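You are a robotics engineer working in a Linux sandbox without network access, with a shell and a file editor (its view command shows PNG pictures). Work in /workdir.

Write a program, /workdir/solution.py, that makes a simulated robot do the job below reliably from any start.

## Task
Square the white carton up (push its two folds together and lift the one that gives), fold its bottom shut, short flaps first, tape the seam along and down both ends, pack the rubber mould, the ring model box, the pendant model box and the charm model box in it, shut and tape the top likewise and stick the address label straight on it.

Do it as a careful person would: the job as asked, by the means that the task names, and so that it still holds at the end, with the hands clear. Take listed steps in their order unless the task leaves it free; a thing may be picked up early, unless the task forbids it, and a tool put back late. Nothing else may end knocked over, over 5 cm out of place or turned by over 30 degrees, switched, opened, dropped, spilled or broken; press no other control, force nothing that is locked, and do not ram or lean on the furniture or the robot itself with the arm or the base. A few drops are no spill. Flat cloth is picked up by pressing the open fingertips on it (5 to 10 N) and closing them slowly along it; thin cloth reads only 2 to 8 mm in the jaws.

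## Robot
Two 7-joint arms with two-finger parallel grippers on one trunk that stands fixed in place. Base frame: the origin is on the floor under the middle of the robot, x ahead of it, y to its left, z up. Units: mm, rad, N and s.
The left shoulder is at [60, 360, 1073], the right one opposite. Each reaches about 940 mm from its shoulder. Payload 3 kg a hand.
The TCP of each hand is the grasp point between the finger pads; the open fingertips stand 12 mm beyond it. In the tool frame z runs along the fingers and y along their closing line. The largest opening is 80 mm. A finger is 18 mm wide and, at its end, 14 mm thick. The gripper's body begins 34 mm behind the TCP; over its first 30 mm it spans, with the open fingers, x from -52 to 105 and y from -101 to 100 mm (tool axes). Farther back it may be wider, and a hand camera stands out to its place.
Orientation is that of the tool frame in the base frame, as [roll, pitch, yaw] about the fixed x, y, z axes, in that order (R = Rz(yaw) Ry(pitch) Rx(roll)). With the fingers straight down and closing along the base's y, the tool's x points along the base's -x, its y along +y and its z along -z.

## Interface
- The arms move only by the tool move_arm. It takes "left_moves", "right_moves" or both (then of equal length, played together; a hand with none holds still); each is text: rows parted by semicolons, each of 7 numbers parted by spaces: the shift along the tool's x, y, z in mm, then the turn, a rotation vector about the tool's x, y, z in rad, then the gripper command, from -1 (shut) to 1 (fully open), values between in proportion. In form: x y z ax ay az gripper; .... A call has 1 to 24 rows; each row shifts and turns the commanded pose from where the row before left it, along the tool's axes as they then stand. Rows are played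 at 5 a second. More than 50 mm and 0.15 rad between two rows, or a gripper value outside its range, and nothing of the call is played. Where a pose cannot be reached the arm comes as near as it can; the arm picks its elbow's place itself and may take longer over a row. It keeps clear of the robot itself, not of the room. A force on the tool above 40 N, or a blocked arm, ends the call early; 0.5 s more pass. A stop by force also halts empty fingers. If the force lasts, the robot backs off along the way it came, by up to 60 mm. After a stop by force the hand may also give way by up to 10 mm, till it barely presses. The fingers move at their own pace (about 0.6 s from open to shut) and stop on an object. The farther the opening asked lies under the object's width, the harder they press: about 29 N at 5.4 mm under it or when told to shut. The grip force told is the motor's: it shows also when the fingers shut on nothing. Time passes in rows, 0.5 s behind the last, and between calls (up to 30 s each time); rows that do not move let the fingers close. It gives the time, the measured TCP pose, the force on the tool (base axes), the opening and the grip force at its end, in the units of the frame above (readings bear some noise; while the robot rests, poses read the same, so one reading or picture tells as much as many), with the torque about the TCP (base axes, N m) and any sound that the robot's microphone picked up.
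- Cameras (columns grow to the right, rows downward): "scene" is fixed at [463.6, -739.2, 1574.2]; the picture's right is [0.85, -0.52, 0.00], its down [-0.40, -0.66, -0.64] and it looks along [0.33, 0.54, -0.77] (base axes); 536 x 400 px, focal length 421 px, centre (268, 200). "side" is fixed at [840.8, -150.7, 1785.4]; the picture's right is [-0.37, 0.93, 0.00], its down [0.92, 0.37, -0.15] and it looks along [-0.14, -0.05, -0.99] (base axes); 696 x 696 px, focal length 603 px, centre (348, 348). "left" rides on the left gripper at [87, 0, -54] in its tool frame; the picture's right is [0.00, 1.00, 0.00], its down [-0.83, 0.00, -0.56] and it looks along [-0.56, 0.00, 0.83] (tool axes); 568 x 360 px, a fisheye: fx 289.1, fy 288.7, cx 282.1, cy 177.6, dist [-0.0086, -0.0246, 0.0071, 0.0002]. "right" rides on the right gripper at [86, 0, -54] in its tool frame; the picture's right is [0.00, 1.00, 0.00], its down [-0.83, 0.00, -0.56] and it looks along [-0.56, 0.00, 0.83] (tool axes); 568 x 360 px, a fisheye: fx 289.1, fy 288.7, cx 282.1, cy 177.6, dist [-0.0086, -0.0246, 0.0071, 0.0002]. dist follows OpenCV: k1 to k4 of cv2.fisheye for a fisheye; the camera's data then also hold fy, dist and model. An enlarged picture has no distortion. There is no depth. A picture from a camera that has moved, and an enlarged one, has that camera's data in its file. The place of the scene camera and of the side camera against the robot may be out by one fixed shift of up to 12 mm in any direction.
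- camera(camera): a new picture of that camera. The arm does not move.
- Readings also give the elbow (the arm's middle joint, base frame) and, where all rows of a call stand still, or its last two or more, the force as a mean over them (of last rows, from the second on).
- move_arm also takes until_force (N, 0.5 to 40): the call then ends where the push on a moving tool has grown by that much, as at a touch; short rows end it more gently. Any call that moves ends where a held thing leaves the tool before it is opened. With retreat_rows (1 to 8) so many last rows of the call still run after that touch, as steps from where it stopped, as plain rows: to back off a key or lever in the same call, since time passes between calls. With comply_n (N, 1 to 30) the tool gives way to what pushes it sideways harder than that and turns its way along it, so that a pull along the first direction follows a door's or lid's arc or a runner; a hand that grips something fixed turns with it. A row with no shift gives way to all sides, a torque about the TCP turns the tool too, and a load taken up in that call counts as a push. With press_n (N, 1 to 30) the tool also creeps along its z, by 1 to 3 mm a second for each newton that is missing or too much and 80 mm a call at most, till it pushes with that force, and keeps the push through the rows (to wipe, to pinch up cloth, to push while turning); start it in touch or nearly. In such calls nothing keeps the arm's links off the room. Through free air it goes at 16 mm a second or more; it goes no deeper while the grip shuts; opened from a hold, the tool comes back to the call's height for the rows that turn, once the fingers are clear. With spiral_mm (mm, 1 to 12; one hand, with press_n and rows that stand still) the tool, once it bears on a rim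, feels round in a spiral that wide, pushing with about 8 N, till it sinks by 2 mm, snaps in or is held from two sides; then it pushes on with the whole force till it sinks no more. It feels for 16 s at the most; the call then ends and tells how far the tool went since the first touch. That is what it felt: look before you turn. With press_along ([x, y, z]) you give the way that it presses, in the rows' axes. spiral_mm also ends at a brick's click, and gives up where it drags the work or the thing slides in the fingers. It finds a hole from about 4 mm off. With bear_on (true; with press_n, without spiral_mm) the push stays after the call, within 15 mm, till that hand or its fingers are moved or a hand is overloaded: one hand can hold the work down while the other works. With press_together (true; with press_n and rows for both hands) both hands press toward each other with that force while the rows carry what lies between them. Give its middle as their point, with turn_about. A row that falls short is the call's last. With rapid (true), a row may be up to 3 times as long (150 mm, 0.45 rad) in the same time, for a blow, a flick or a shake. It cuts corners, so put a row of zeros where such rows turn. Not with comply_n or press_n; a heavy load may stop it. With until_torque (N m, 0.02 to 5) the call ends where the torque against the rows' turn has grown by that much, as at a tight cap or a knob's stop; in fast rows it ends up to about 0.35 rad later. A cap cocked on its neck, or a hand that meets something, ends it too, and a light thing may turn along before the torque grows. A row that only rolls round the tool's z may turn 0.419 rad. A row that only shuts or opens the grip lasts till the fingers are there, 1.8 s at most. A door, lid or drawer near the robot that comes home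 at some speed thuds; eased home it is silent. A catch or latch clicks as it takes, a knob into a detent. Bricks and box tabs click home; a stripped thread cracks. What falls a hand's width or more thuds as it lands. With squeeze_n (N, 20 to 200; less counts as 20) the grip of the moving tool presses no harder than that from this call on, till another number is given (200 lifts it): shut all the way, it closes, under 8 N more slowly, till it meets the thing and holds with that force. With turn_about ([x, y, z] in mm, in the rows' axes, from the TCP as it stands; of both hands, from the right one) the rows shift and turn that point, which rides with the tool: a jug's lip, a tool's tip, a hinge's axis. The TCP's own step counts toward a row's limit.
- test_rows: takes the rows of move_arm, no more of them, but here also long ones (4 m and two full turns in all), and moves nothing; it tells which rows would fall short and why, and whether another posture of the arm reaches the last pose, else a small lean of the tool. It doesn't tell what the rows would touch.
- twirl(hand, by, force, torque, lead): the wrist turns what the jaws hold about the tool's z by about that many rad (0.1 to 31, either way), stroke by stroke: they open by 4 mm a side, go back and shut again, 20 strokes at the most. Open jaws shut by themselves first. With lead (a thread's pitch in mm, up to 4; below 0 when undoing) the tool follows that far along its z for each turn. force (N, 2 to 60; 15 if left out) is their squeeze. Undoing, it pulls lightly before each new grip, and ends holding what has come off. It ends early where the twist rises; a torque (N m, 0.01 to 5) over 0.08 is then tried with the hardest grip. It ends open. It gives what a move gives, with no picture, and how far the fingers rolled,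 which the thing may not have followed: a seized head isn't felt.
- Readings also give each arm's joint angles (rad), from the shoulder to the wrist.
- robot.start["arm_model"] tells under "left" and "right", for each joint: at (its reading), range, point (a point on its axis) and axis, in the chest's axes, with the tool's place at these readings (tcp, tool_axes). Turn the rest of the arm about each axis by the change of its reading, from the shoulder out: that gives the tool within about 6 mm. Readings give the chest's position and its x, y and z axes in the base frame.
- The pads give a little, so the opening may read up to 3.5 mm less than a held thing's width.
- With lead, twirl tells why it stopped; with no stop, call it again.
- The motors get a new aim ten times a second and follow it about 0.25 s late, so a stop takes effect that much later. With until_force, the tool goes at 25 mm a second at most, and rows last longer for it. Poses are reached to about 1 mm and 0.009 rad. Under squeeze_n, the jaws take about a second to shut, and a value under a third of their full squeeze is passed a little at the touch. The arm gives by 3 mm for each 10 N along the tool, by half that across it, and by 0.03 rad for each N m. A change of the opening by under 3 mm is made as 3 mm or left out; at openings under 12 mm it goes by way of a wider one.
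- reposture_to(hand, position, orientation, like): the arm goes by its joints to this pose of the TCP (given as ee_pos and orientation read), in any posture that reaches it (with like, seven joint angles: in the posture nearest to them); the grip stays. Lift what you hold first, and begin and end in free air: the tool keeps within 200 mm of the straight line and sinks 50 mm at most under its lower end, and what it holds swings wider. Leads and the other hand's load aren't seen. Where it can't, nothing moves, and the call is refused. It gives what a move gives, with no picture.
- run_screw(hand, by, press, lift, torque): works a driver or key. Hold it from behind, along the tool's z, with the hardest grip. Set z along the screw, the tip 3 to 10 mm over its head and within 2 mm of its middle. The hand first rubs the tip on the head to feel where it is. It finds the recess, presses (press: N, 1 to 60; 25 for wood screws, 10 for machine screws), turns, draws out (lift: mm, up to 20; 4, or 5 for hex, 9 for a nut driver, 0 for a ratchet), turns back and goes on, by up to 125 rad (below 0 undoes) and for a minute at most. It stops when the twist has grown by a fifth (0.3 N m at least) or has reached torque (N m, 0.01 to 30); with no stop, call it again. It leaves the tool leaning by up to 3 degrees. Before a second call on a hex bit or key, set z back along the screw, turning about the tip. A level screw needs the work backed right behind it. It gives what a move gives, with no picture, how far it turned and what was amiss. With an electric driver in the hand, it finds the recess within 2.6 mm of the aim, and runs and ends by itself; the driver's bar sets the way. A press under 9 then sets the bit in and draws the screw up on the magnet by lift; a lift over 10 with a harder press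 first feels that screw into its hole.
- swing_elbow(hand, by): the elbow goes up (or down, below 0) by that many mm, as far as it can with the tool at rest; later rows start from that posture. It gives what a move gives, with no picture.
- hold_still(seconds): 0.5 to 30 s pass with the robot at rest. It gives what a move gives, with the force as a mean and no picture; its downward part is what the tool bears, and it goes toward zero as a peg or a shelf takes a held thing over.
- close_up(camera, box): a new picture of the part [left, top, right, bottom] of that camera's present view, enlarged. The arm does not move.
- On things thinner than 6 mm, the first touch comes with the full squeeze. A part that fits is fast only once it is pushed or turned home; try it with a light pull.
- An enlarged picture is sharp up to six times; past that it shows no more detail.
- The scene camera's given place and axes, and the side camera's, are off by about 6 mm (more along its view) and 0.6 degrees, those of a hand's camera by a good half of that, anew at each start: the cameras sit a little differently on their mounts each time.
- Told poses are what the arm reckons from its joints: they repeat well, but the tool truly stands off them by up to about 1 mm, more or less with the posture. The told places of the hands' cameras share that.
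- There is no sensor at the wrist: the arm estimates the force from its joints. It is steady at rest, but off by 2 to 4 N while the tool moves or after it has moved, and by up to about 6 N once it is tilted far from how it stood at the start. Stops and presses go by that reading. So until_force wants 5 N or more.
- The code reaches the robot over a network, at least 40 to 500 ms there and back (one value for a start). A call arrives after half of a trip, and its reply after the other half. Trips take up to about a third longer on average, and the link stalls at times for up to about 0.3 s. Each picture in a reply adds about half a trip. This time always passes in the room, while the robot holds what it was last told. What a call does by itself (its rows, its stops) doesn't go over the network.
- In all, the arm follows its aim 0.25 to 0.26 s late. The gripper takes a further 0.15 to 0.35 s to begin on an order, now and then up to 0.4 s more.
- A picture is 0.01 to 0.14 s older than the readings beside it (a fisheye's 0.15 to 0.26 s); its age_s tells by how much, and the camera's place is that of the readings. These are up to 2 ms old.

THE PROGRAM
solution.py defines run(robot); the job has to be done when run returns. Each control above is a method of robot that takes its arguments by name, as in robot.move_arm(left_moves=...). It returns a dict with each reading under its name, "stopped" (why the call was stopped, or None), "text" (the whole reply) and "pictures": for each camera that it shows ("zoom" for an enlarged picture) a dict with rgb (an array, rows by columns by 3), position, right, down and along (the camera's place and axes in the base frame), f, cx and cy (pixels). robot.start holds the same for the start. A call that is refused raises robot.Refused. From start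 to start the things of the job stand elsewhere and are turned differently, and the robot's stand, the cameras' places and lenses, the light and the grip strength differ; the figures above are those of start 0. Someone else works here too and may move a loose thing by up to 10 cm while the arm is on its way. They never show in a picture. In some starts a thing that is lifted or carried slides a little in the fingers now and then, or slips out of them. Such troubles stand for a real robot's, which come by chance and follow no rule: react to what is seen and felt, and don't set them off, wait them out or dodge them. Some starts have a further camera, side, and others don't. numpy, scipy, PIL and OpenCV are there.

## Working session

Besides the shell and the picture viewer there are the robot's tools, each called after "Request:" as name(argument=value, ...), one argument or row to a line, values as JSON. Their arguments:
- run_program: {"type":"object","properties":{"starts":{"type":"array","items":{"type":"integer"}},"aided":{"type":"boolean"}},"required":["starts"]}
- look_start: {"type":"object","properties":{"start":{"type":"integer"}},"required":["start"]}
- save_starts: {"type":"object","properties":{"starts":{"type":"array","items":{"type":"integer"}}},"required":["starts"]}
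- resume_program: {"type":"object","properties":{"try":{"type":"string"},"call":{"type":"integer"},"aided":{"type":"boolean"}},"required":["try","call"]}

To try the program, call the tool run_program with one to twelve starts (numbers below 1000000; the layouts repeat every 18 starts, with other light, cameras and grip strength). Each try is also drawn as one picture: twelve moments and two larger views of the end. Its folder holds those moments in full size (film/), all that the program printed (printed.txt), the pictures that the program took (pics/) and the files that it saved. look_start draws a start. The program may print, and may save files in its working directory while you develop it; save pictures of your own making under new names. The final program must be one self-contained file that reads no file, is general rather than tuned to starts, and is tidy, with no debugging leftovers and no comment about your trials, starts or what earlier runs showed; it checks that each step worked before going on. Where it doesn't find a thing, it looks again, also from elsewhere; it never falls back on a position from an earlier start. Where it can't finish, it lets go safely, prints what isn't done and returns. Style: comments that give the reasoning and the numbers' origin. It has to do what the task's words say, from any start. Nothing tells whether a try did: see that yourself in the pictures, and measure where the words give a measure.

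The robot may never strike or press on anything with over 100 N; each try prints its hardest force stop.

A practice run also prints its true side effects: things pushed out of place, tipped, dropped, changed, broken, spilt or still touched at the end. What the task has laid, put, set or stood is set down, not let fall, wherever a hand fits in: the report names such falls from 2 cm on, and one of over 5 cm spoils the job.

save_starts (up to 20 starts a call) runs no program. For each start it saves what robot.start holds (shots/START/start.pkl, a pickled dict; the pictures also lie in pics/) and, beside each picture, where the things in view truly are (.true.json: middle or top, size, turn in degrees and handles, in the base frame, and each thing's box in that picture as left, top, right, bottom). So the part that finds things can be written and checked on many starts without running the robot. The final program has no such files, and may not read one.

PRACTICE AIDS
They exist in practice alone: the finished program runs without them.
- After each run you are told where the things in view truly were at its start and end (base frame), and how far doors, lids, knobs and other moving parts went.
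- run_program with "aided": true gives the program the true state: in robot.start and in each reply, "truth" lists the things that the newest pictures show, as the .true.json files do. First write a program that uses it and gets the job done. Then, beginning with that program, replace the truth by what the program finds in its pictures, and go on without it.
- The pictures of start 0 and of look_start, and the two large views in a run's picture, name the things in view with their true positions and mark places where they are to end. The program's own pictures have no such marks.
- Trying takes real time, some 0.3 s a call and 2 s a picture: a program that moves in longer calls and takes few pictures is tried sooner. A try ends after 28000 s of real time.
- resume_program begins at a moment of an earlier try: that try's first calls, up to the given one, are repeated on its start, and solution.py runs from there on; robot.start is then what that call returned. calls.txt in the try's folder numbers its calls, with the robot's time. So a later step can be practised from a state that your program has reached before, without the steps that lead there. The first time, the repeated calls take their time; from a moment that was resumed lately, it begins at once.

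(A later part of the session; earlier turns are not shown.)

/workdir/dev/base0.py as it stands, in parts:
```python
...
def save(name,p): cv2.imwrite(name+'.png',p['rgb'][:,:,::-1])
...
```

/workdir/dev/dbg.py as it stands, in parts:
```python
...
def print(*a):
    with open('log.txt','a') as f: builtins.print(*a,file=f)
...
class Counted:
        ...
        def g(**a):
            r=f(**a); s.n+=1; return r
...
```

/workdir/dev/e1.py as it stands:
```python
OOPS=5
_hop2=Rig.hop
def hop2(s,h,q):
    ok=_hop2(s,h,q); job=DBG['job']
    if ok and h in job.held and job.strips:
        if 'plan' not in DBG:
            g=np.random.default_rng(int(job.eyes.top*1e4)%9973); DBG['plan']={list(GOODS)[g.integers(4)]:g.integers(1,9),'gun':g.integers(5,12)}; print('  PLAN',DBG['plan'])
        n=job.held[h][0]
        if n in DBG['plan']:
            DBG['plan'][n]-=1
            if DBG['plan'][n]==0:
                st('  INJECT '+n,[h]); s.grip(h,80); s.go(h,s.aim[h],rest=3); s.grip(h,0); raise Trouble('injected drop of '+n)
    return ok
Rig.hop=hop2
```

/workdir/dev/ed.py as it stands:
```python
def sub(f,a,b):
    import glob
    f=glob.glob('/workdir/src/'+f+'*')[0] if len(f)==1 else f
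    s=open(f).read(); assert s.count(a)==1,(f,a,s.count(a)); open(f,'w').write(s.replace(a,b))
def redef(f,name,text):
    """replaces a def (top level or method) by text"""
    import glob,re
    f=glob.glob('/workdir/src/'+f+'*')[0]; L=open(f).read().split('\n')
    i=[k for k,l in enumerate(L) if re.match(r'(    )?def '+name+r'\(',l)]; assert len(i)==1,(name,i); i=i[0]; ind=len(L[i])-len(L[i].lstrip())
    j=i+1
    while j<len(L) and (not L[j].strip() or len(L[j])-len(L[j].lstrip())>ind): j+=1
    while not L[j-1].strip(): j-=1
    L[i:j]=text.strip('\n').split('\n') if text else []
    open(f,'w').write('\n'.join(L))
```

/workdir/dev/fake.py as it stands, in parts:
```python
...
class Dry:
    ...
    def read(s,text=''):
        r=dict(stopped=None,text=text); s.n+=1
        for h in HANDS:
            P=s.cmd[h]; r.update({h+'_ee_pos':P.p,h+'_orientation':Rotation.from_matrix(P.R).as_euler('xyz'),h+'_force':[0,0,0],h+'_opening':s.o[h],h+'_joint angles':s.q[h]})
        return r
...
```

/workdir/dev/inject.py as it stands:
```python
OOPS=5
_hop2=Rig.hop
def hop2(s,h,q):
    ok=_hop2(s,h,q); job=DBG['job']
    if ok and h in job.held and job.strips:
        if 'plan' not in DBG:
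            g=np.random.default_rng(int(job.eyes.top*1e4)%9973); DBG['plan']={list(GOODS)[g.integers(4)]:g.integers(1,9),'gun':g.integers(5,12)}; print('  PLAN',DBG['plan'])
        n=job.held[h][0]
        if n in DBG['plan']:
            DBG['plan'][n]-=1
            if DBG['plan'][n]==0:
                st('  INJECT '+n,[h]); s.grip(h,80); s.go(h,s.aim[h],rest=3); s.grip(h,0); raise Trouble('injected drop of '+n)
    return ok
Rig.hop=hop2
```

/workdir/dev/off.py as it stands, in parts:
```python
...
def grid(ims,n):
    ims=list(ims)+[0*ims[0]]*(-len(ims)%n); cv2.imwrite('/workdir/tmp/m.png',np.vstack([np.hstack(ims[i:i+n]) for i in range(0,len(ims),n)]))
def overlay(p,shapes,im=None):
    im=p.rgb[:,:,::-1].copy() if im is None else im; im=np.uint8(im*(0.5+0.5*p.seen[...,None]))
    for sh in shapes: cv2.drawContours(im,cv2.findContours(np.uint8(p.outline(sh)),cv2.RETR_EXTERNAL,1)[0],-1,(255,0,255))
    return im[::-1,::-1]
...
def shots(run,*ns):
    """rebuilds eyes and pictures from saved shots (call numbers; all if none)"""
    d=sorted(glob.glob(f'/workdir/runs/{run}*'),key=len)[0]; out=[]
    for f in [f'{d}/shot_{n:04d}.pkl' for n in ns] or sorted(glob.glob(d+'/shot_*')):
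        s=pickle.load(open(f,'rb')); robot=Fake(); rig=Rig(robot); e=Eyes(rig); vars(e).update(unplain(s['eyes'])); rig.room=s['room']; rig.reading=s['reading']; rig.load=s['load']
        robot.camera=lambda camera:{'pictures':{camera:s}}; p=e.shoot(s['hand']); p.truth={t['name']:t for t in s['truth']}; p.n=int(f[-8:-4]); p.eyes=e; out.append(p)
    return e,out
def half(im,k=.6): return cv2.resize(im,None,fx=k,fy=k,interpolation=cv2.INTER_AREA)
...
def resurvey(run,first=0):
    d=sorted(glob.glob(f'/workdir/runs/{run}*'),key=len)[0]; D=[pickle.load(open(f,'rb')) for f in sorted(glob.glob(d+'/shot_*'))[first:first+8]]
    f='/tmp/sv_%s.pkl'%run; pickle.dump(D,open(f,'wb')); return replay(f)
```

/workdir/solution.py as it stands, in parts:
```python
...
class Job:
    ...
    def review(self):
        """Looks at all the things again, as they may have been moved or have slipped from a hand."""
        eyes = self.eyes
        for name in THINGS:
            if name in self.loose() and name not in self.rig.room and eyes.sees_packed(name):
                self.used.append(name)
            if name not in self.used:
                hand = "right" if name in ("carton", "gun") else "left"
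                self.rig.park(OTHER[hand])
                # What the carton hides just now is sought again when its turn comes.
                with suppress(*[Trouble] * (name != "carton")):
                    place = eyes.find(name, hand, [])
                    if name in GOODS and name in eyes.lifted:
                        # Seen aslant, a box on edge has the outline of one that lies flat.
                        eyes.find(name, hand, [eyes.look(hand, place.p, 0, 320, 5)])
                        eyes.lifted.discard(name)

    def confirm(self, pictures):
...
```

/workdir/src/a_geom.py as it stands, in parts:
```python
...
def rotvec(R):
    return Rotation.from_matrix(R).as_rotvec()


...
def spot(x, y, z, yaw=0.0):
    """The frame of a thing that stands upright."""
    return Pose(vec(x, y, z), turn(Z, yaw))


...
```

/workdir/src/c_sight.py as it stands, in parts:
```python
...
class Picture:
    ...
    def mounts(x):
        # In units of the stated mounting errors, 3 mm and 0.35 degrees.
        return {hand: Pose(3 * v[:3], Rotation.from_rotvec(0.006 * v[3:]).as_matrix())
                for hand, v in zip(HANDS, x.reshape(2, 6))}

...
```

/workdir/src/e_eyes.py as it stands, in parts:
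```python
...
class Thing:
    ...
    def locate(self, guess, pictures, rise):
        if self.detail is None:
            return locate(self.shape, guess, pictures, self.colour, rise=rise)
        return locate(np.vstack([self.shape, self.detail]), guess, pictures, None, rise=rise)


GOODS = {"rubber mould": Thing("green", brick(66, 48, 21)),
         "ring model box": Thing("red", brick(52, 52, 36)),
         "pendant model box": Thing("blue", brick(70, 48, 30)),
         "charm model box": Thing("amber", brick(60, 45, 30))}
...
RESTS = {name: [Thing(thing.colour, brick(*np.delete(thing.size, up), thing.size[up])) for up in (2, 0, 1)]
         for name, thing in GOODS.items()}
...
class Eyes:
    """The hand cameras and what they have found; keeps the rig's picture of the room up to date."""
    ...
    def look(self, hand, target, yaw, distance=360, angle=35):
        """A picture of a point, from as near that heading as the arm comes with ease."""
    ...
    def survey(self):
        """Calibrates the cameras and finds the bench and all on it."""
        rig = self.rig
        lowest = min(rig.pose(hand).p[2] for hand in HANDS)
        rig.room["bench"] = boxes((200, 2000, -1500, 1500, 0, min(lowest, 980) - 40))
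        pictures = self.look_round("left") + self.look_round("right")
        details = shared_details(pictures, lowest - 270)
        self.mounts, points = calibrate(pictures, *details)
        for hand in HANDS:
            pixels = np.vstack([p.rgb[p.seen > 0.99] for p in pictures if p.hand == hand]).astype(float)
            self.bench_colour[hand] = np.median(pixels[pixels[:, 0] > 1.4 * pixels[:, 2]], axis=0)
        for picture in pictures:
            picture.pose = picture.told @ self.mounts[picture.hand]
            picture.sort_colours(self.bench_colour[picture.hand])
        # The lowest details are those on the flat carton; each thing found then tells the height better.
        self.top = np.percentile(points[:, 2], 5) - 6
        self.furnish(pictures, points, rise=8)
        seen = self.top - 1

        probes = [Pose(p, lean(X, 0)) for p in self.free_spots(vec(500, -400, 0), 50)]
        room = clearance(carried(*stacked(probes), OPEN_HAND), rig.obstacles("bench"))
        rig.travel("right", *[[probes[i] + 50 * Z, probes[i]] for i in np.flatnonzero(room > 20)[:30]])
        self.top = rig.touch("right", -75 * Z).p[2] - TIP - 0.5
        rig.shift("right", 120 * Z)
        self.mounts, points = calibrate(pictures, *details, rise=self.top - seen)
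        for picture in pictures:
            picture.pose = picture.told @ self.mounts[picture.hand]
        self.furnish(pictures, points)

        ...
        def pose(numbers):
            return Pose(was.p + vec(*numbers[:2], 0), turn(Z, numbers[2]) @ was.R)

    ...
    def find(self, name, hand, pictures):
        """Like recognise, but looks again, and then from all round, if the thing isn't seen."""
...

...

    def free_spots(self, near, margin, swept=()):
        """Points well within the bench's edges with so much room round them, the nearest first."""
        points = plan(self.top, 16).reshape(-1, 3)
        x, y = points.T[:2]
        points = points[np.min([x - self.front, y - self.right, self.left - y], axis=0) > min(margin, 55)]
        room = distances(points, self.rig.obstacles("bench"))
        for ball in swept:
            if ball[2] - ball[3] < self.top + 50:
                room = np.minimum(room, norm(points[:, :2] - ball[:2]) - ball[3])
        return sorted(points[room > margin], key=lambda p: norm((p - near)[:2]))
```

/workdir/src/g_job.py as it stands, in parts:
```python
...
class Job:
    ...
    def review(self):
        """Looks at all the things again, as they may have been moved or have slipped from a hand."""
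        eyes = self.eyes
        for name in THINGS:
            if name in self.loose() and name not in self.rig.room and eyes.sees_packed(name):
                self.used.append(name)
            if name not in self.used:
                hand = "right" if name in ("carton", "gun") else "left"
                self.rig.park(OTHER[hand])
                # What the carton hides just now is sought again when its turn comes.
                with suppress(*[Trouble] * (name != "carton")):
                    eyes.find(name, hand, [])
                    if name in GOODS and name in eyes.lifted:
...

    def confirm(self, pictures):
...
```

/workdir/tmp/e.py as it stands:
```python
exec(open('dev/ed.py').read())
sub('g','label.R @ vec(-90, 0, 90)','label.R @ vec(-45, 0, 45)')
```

```bash
cd /workdir && export OMP_NUM_THREADS=1 && cat > tmp/ed1.py <<'P'
exec(open('dev/ed.py').read())
sub('g','''                    place = eyes.find(name, hand, [])
                    if name in GOODS and name in eyes.lifted:
                        # Seen aslant, a box on edge has the outline of one that lies flat.
                        eyes.find(name, hand, [eyes.look(hand, place.p, 0, 320, 5)])
                        eyes.lifted.discard(name)
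''','''                    eyes.find(name, hand, [])
                    if name in GOODS and name in eyes.lifted:
                        eyes.find_face(name, hand)
''')
sub('e','''    def free_spots(''','''    def find_face(self, name, hand):
        """On which face one of the goods has come to rest; from one side, two of them may look alike."""
        place = self.places[name]
        pictures = [self.look(hand, place.p, yaw, 320, angle) for yaw, angle in ((0, 5), (-60, 35))]
        self.things[name], pose, _ = max(((thing, *thing.locate(place @ spot(0, 0, 0, yaw), pictures, 2))
                                          for thing in RESTS[name] for yaw in (0, 90)), key=lambda each: each[2])
        self.place(name, spot(*pose.p[:2], self.top, pose.yaw))
        self.lifted.discard(name)

    def free_spots(''')
P
python3 tmp/ed1.py; head -30 runs/106_start51/log.txt | cut -c1-170; cat > tmp/t1.py <<'P'
exec(open('/workdir/dev/off.py').read())
e,ps=shots('106_start55',539,542)
for th in RESTS['rubber mould']: print([round(th.locate(e.places['rubber mould']@spot(0,0,0,y),ps,2)[1],2) for y in (0,90)])
_f=Eyes.furnish
def furnish(s,pictures,points,rise=0):
    global PS,E; PS=pictures; E=s
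    print('top',s.top,len(points),np.percentile(points[:,2],[1,5,10,20,30,50]).round(),{h:(m.p.round(1),np.degrees(rotvec(m.R)).round(2)) for h,m in s.mounts.items()}); _f(s,pictures,points,rise)
Eyes.furnish=furnish
for first in (8,0):
    SH.clear()
    try: e,T=resurvey('106_start51',first); print(SH)
    except Trouble as t: print(t,SH)
grid([half(overlay(p,[]),.55) for p in PS],4)
P
python3 tmp/t1.py
```

```text
== 0 find the things #0 t=0
  see carton #37 None  q38/4 
Trouble: the carton was not found
OOPS #37 Trouble survey/furnish
fail t=42 l p[ 420.4  379.4 1179.7] F[0.1 1.3 0. ] o80.0 | r p[ 616.6 -486.3 1143.4] F[-1.1 -1.6  0.4] o80.0
  T v01_fail rw=2
   hop right True d0.49 err 0.01 19.2s [ 0.12  0.29 -0.44  2.    0.38  0.96 -1.33] [ 0.1  -0.12 -0.31  2.01  0.15  1.29 -1.83] 
  .touch<survey! t=121 r p[ 599.7 -611.3  752.7] F[-1.1  0.2  1.2] o80.0
  .survey t=123 r p[ 599.3 -610.6  872.6] F[ 1.2 -0.3 -0.4] o80.0
== 1 square the carton up #81 t=123
  site [642. -80. 740.] -96  0 44s
  aside rubber mould False
   hop right True d0.46 err 0.01 28.9s [ 0.03  0.05 -0.53  2.11  0.15  1.04 -0.61] [ 0.2   0.52 -0.65  2.04  0.46  0.73 -0.74] 
  see rubber #90 [700.5 -54.5 740.2] -130.6 moved 4.3 0.0 q89/1 true [703.0, -53.0, 750.0] -41.0
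  .pick t=167 l p[700.7 -54.5 755.9] F[-0.4  0.4  0.4] o80.0
  .grip<pick t=169 l p[700.8 -54.5 756.1] F[-0.5  0.2  0.4] o46.2
  .pick t=171 l p[700.4 -53.4 886. ] F[ 0.1 -1.  -0.9] o46.2
  .put t=179 l p[780.  271.2 796.9] F[-0.5 -0.5 -0.3] o46.2
  .touch<put! t=184 l p[779.9 270.6 756.4] F[-0.3  0.3  1.1] o46.2
  .put t=186 l p[779.7 270.7 816.5] F[-0.4  0.5  1.1] o60.1
  .put t=188 l p[808.8 304.1 855.2] F[-0.8 -0.5 -0.2] o80.0
  see rubber #103 [779.4 271.3 740.2] -130.3 moved 1.4 0.3 q89/1 true [781.0, 272.0, 750.0] -40.0
  aside ring model box False
  see ring #107 [621.9  56.8 740.2] 132.6 moved 2.9 0.5 q86/1 true [623.0, 55.0, 758.0] 133.0
  .pick t=197 l p[621.8  56.7 770.9] F[-0.4  0.1  1.1] o80.0
  .grip<pick t=200 l p[621.9  56.7 771. ] F[-0.3  0.2  1.1] o50.5
  .pick t=201 l p[622.5  57.4 900.7] F[ 0.2  0.1 -0.6] o50.5
  .put t=209 l p[600.6 270.6 810.9] F[0.5 0.2 0.7] o50.5
  .touch<put! t=214 l p[601.  270.8 771.1] F[-0.1 -0.7  1. ] o50.5
  .put t=216 l p[600.5 270.9 831.5] F[ 0.  -0.1 -0.5] o64.5
[np.float64(0.42), np.float64(0.15)]
[np.float64(0.85), np.float64(0.25)]
[np.float64(0.93), np.float64(0.2)]
top 722.6606036722236 458 [ 41. 729. 742. 748. 752. 769.] {'left': (array([-0. , -0. , -2.7]), array([-0.46, -0.23, -0.3 ])), 'right': (array([-2.5,  5.9, -3.5]), array([-0.34,  0.12, -0.21]))}
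top 740.0 458 [ 40. 727. 741. 747. 751. 767.] {'left': (array([ 0.1, -0.5, -1.7]), array([-0.45, -0.24, -0.3 ])), 'right': (array([-2.3,  5.3, -2.6]), array([-0.33,  0.1 , -0.19]))}
[84, 98, 97, 95, 82, 90, 83, 0, 87, 98, 96, 95, 79, 79, 83, 90, 81, 0]
top 713.275516028328 395 [ 28. 719. 740. 750. 753. 768.] {'left': (array([ 0.9,  0.3, -1.3]), array([-0.41, -0.32, -0.16])), 'right': (array([-1.1,  6.3, -2.4]), array([-0.22, -0.04, -0.12]))}
top 740.0 395 [ 27. 720. 740. 750. 753. 768.] {'left': (array([ 1. ,  0.3, -1.2]), array([-0.42, -0.33, -0.15])), 'right': (array([-1.2,  6.2, -2.4]), array([-0.23, -0.04, -0.12]))}
[90, 98, 89, 95, 82, 88, 90, 0, 88, 98, 91, 94, 82, 89, 88, 0]
```

View /workdir/tmp/m.png

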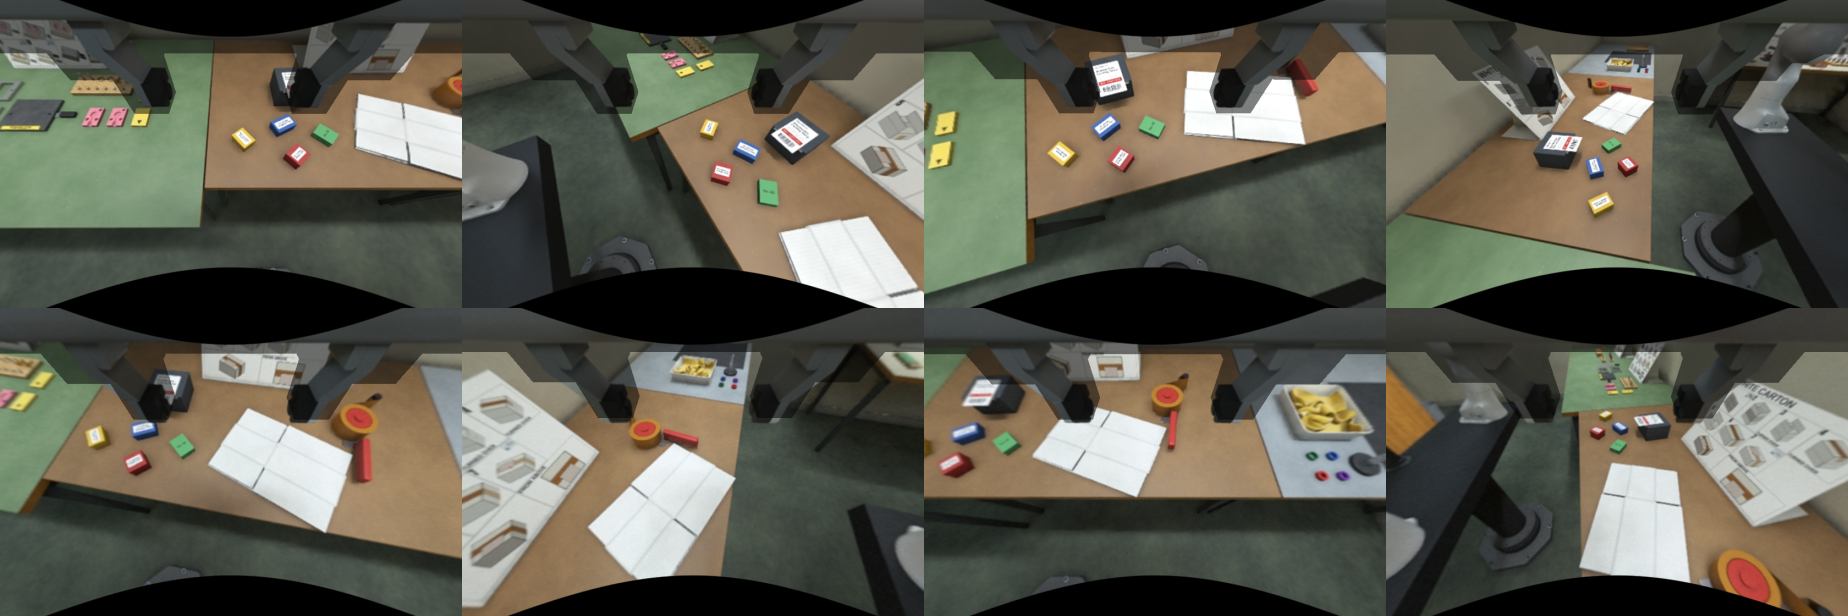

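```bash
cd /workdir && export OMP_NUM_THREADS=1 && cat > tmp/t2.py <<'P'
import sys
exec(open('/workdir/dev/off.py').read())
class Got(Exception): pass
def furnish(s,pictures,points,rise=0): raise Got(points)
Eyes.furnish=furnish
for d in sorted(glob.glob('runs/09[79]_*')+glob.glob('runs/10[26]_*'))[int(sys.argv[1])::2]:
    try: resurvey(d[5:])
    except Got as g: np.save('tmp/pts_%s.npy'%d[5:],g.args[0])
P
(timeout 540 python3 tmp/t2.py 0 & timeout 540 python3 tmp/t2.py 1; wait); python3 - <<'P'
import numpy as np,glob
R=[]
for f in sorted(glob.glob('tmp/pts_*.npy')):
    z=np.sort(np.load(f)[:,2]); near=(np.abs(z-z[:,None])<6).mean(1)
    R.append([np.percentile(z,5)-6,np.percentile(z,15),np.percentile(z,20),z[near>0.5*near.max()].min(),z[near>0.08].min(),100*near.max(),z[near.argmax()],100*np.mean(z<730)])
R=np.array(R); np.set_printoptions(suppress=True); print(len(R)); print(np.percentile(R,[0,10,50,90,100],axis=0).round(1))
P
```

```text
32
[[713.3 742.5 745.8 737.8 734.8  21.9 746.4   0.1]
 [730.9 747.5 749.8 743.7 739.6  24.9 758.3   0.4]
 [741.1 753.8 756.3 752.  746.2  32.5 815.6   1.5]
 [744.1 759.9 769.2 810.6 747.9  43.5 818.6   4. ]
 [745.6 767.3 771.8 811.6 748.4  46.3 819.2   5.9]]
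```

```bash
cd /workdir && export OMP_NUM_THREADS=1 && cat > tmp/ed1.py <<'P'
exec(open('dev/ed.py').read())
sub('e','''        # The lowest details are those on the flat carton; each thing found then tells the height better.
        self.top = np.percentile(points[:, 2], 5) - 6
''','''        # The lowest dense layer of details is the flat carton; each thing found then tells the height better.
        z = points[:, 2]
        self.top = z[np.mean(np.abs(z - z[:, None]) < 6, axis=1) > 0.08].min() - 5
''')
P
python3 tmp/ed1.py; grep -h "hop .*True.* [0-9][0-9]\.[0-9]s" runs/106*/log.txt | wc -l; for r in 097 099 102 106; do grep -H "^Trouble" runs/$r*/log.txt | grep -v "injected\|left the tool" | sed 's/runs\///; s/\/log.txt//' | uniq -c | cut -c1-120; done; grep -h "see .*None" runs/09[79]*/log.txt runs/10[26]*/log.txt | grep -v "TRUE None\|see gun" | cut -c1-100
```

```text
28
      1 097_start37:Trouble: the tape does not catch on the carton
      4 097_start45:Trouble: the right arm found no free way
      1 099_start30:Trouble: the tape does not run along the seam and down both ends
      1 099_start45:Trouble: the left arm did not reach its pose
      1 102_start41:Trouble: there is no room to grasp the ring model box
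      1 102_start41:Trouble: the left hand did not feel what it went for
      1 102_start47:Trouble: the hand does not get into the carton
      1 102_start49:Trouble: the tape does not run along the seam and down both ends
      1 102_start49:Trouble: the right arm did not reach its pose
      1 102_start49:Trouble: the gun could not be picked up
      4 106_start48:Trouble: the right arm cannot reach its work
      2 106_start50:Trouble: the right arm cannot reach its work
      2 106_start50:Trouble: the gun does not lie on its side
      1 106_start51:Trouble: the carton was not found
      4 106_start53:Trouble: the right arm cannot reach its work
      1 106_start55:Trouble: the rubber mould could not be picked up
  see carton #163 [530.2 -67.1 818.2] -96.8 moved 0.8 1.1 q92/1 sk89.2 [ 4. -2. 53.  1.] TRUE [530.5
  see carton #169 [529.8 -68.3 818.2] -96.1 moved 1.2 0.7 q95/1 sk86.9 [-2. -1. 52. -2.] TRUE [529. 
  see pendant #81 None  q48/25 true [706.0, -67.0, 755.0] 3.0
  see carton #179 [ 642.9 -210.2  818.5] -103.5 moved 2.9 0.1 q98/1 sk86.3 [-2. -1. 52. -3.] TRUE [ 
  see carton #380 [ 693.3 -155.4  864. ] -19.5 moved 1.9 0.7 q97/1 sk88.5 [90. 90. 90. 90.] TRUE [ 6
  see carton #460 None  q56/35 sk88.7 [90. 90. 90. 90.] TRUE [ 692.2 -159.5  864. ] y-2.0 sk[88.6] K
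  see feeder #216 None  q18/5 
  see carton #105 [ 592.2 -309.   818.5] -107.2 moved 2.8 0.2 q96/1 sk86.8 [-2.  0. 52. -3.] TRUE [ 
  see carton #339 [680.4 -95.6 864. ] -12.2 moved 2.0 0.3 q97/1 sk89.7 [90. 90. 90. 90.] TRUE [680.5
  see carton #699 [ 573.7 -139.4  789.7] -24.0 moved 8.7 0.3 q94/1 sk90.8 [-2. -2.  1. -2.] TRUE [ 5
  see carton #172 [ 646.  -106.3  818.9] -96.5 moved 2.6 0.0 q97/1 sk86.5 [-2. -1. 51. -3.] TRUE [ 6
  see carton #336 [ 697.3 -173.2  864.4] -22.0 moved 3.9 0.4 q97/1 sk94.3 [90. 90. 90. 90.] TRUE [ 6
  see carton #558 [ 670.7 -286.8  790.1] -35.8 moved 4.4 0.1 q97/1 sk90.9 [ 1. -1. -0.  2.] TRUE [ 6
  see carton #645 [ 669.1 -288.   790.1] -36.1 moved 6.2 0.3 q97/1 sk91.0 [ 1. -1. -1. -2.] TRUE [ 6
  see carton #795 [ 711.6 -162.9  790.1] -20.2 moved 0.7 0.3 q97/1 sk91.7 [90. 90. 90. 90.] TRUE [ 7
  see carton #151 [549.9 -64.3 818.3] -96.7 moved 0.3 0.5 q93/1 sk89.5 [ 4. -1. 55.  2.] TRUE [549. 
  see carton #156 [550.2 -67.7 818.3] -96.5 moved 3.4 0.2 q97/1 sk86.7 [-1. -1. 53. -2.] TRUE [548. 
  see carton #309 [ 683.2 -116.4  863.8] -14.9 moved 4.4 0.2 q96/1 sk89.3 [90. 90. 90. 90.] TRUE [ 6
  see carton #143 [ 445.  -188.6  818. ] -105.4 moved 1.2 0.2 q98/1 sk88.8 [-1. -0. 53. -3.] TRUE [ 
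  see carton #148 [ 444.2 -191.   818. ] -105.5 moved 2.5 0.0 q98/1 sk86.7 [-1. -1. 53. -3.] TRUE [ 
  see carton #237 [560.3  35.3 863.5] 3.8 moved 4.7 0.2 q98/1 sk85.9 [ 3. -1. 56.  1.] TRUE [561.5  
  see carton #310 [546.6  16.1 863.5] 3.9 moved 2.1 0.7 q95/1 sk89.1 [88. 36. 64. 44.] TRUE [545.5  
  see carton #389 [606.2  38.6 863.5] 4.5 moved 4.8 0.2 q96/1 sk90.0 [90. 90. 90. 90.] TRUE [604.5  
  see carton #761 [496.5 -35.3 789.2] -11.7 moved 3.6 0.4 q97/1 sk91.4 [ 0. -2. -1. -2.] TRUE [496. 
  see carton #904 [607.8  20.8 789.2] 12.1 moved 3.8 0.1 q93/1 sk93.1 [90. 90. 90. 90.] TRUE [605.5 
  see carton #157 [ 419.1 -163.9  818.5] -94.6 moved 1.4 0.2 q96/1 sk89.3 [-2. -0. 54. -3.] TRUE [ 4
  see carton #129 [ 478.9 -381.5  818.3] -113.0 moved 0.7 0.1 q88/1 sk89.0 [-1.  1. 56. -3.] TRUE [ 
  see carton #134 [ 477.8 -384.5  818.3] -113.2 moved 3.1 0.1 q93/1 sk86.7 [-1.  0. 53. -3.] TRUE [ 
  see carton #137 [ 533.4 -128.8  818.1] -104.0 moved 1.2 0.3 q86/1 sk89.5 [ 5. -1. 55. -0.] TRUE [ 
  see carton #142 [ 533.8 -132.3  818.1] -104.0 moved 3.5 0.0 q96/1 sk86.4 [-0. -1. 53. -3.] TRUE [ 
  see carton #140 [484.6 -66.3 818.4] -103.7 moved 1.5 0.1 q94/1 sk89.2 [-2. -0. 55. -3.] TRUE [483.
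  see carton #145 [484.2 -69.1 818.4] -103.8 moved 2.8 0.1 q93/1 sk86.8 [-2. -1. 53. -3.] TRUE [482.
  see carton #296 None  q45/35 sk88.3 [90. 90. 90. 90.] TRUE [ 644.2 -101.5  886. ] y-1.0 sk[88.2] K
  see carton #104 [ 542.  -308.3  818.8] -112.6 moved 2.5 0.2 q96/1 sk86.9 [-0.  1. 52. -4.] TRUE [ 
  see carton #507 [ 571.  -150.1  790. ] -23.5 moved 9.2 0.0 q96/1 sk90.7 [-1. -1.  1.  2.] TRUE [ 5
  see carton #594 [ 568.7 -152.1  790. ] -23.8 moved 6.4 0.2 q97/1 sk90.3 [-0. -1. -1. -2.] TRUE [ 5
  see carton #157 [ 639.7 -207.6  818.5] -102.6 moved 3.4 0.0 q97/1 sk86.6 [-1. -0. 53. -3.] TRUE [ 
  see carton #358 [ 692.6 -158.3  864. ] -19.6 moved 2.2 0.7 q98/1 sk88.7 [90. 90. 90. 90.] TRUE [ 6
  see carton #100 [ 498.9 -385.5  818.3] -112.2 moved 1.9 0.3 q92/1 sk89.0 [-0.  0. 53. -4.] TRUE [ 
  see carton #105 [ 498.  -387.8  818.3] -112.3 moved 2.5 0.1 q95/1 sk86.7 [-1.  0. 53. -4.] TRUE [ 
  see carton #627 [ 528.1 -160.1  789.5] -17.8 moved 2.8 0.0 q96/1 sk92.7 [-1. -1.  3. -2.] TRUE [ 5
  see feeder #217 None  q23/5 
  see carton #37 None  q38/4 
  see pendant #135 None  q57/9 true [802.0, 169.0, 755.0] 164.0
  see carton #217 [ 640.3 -106.7  818.7] -96.6 moved 1.9 0.0 q96/1 sk86.6 [-2. -0. 52. -3.] TRUE [ 6
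  see carton #366 [ 710.6 -178.1  864.2] -20.4 moved 1.5 0.4 q93/1 sk90.0 [90. 90. 90. 90.] TRUE [ 7
```

```bash
cd /workdir && echo "OOPS=5" > dev/e1.py && cat dev/final.sh && dev/final.sh && cp -r src bak/src_c15b
```

```text
#!/bin/bash
# builds the tidy solution.py
cd /workdir; cat src/*.py > solution.py; python3 -m py_compile solution.py; wc solution.py
  2217  14226 109789 solution.py
```

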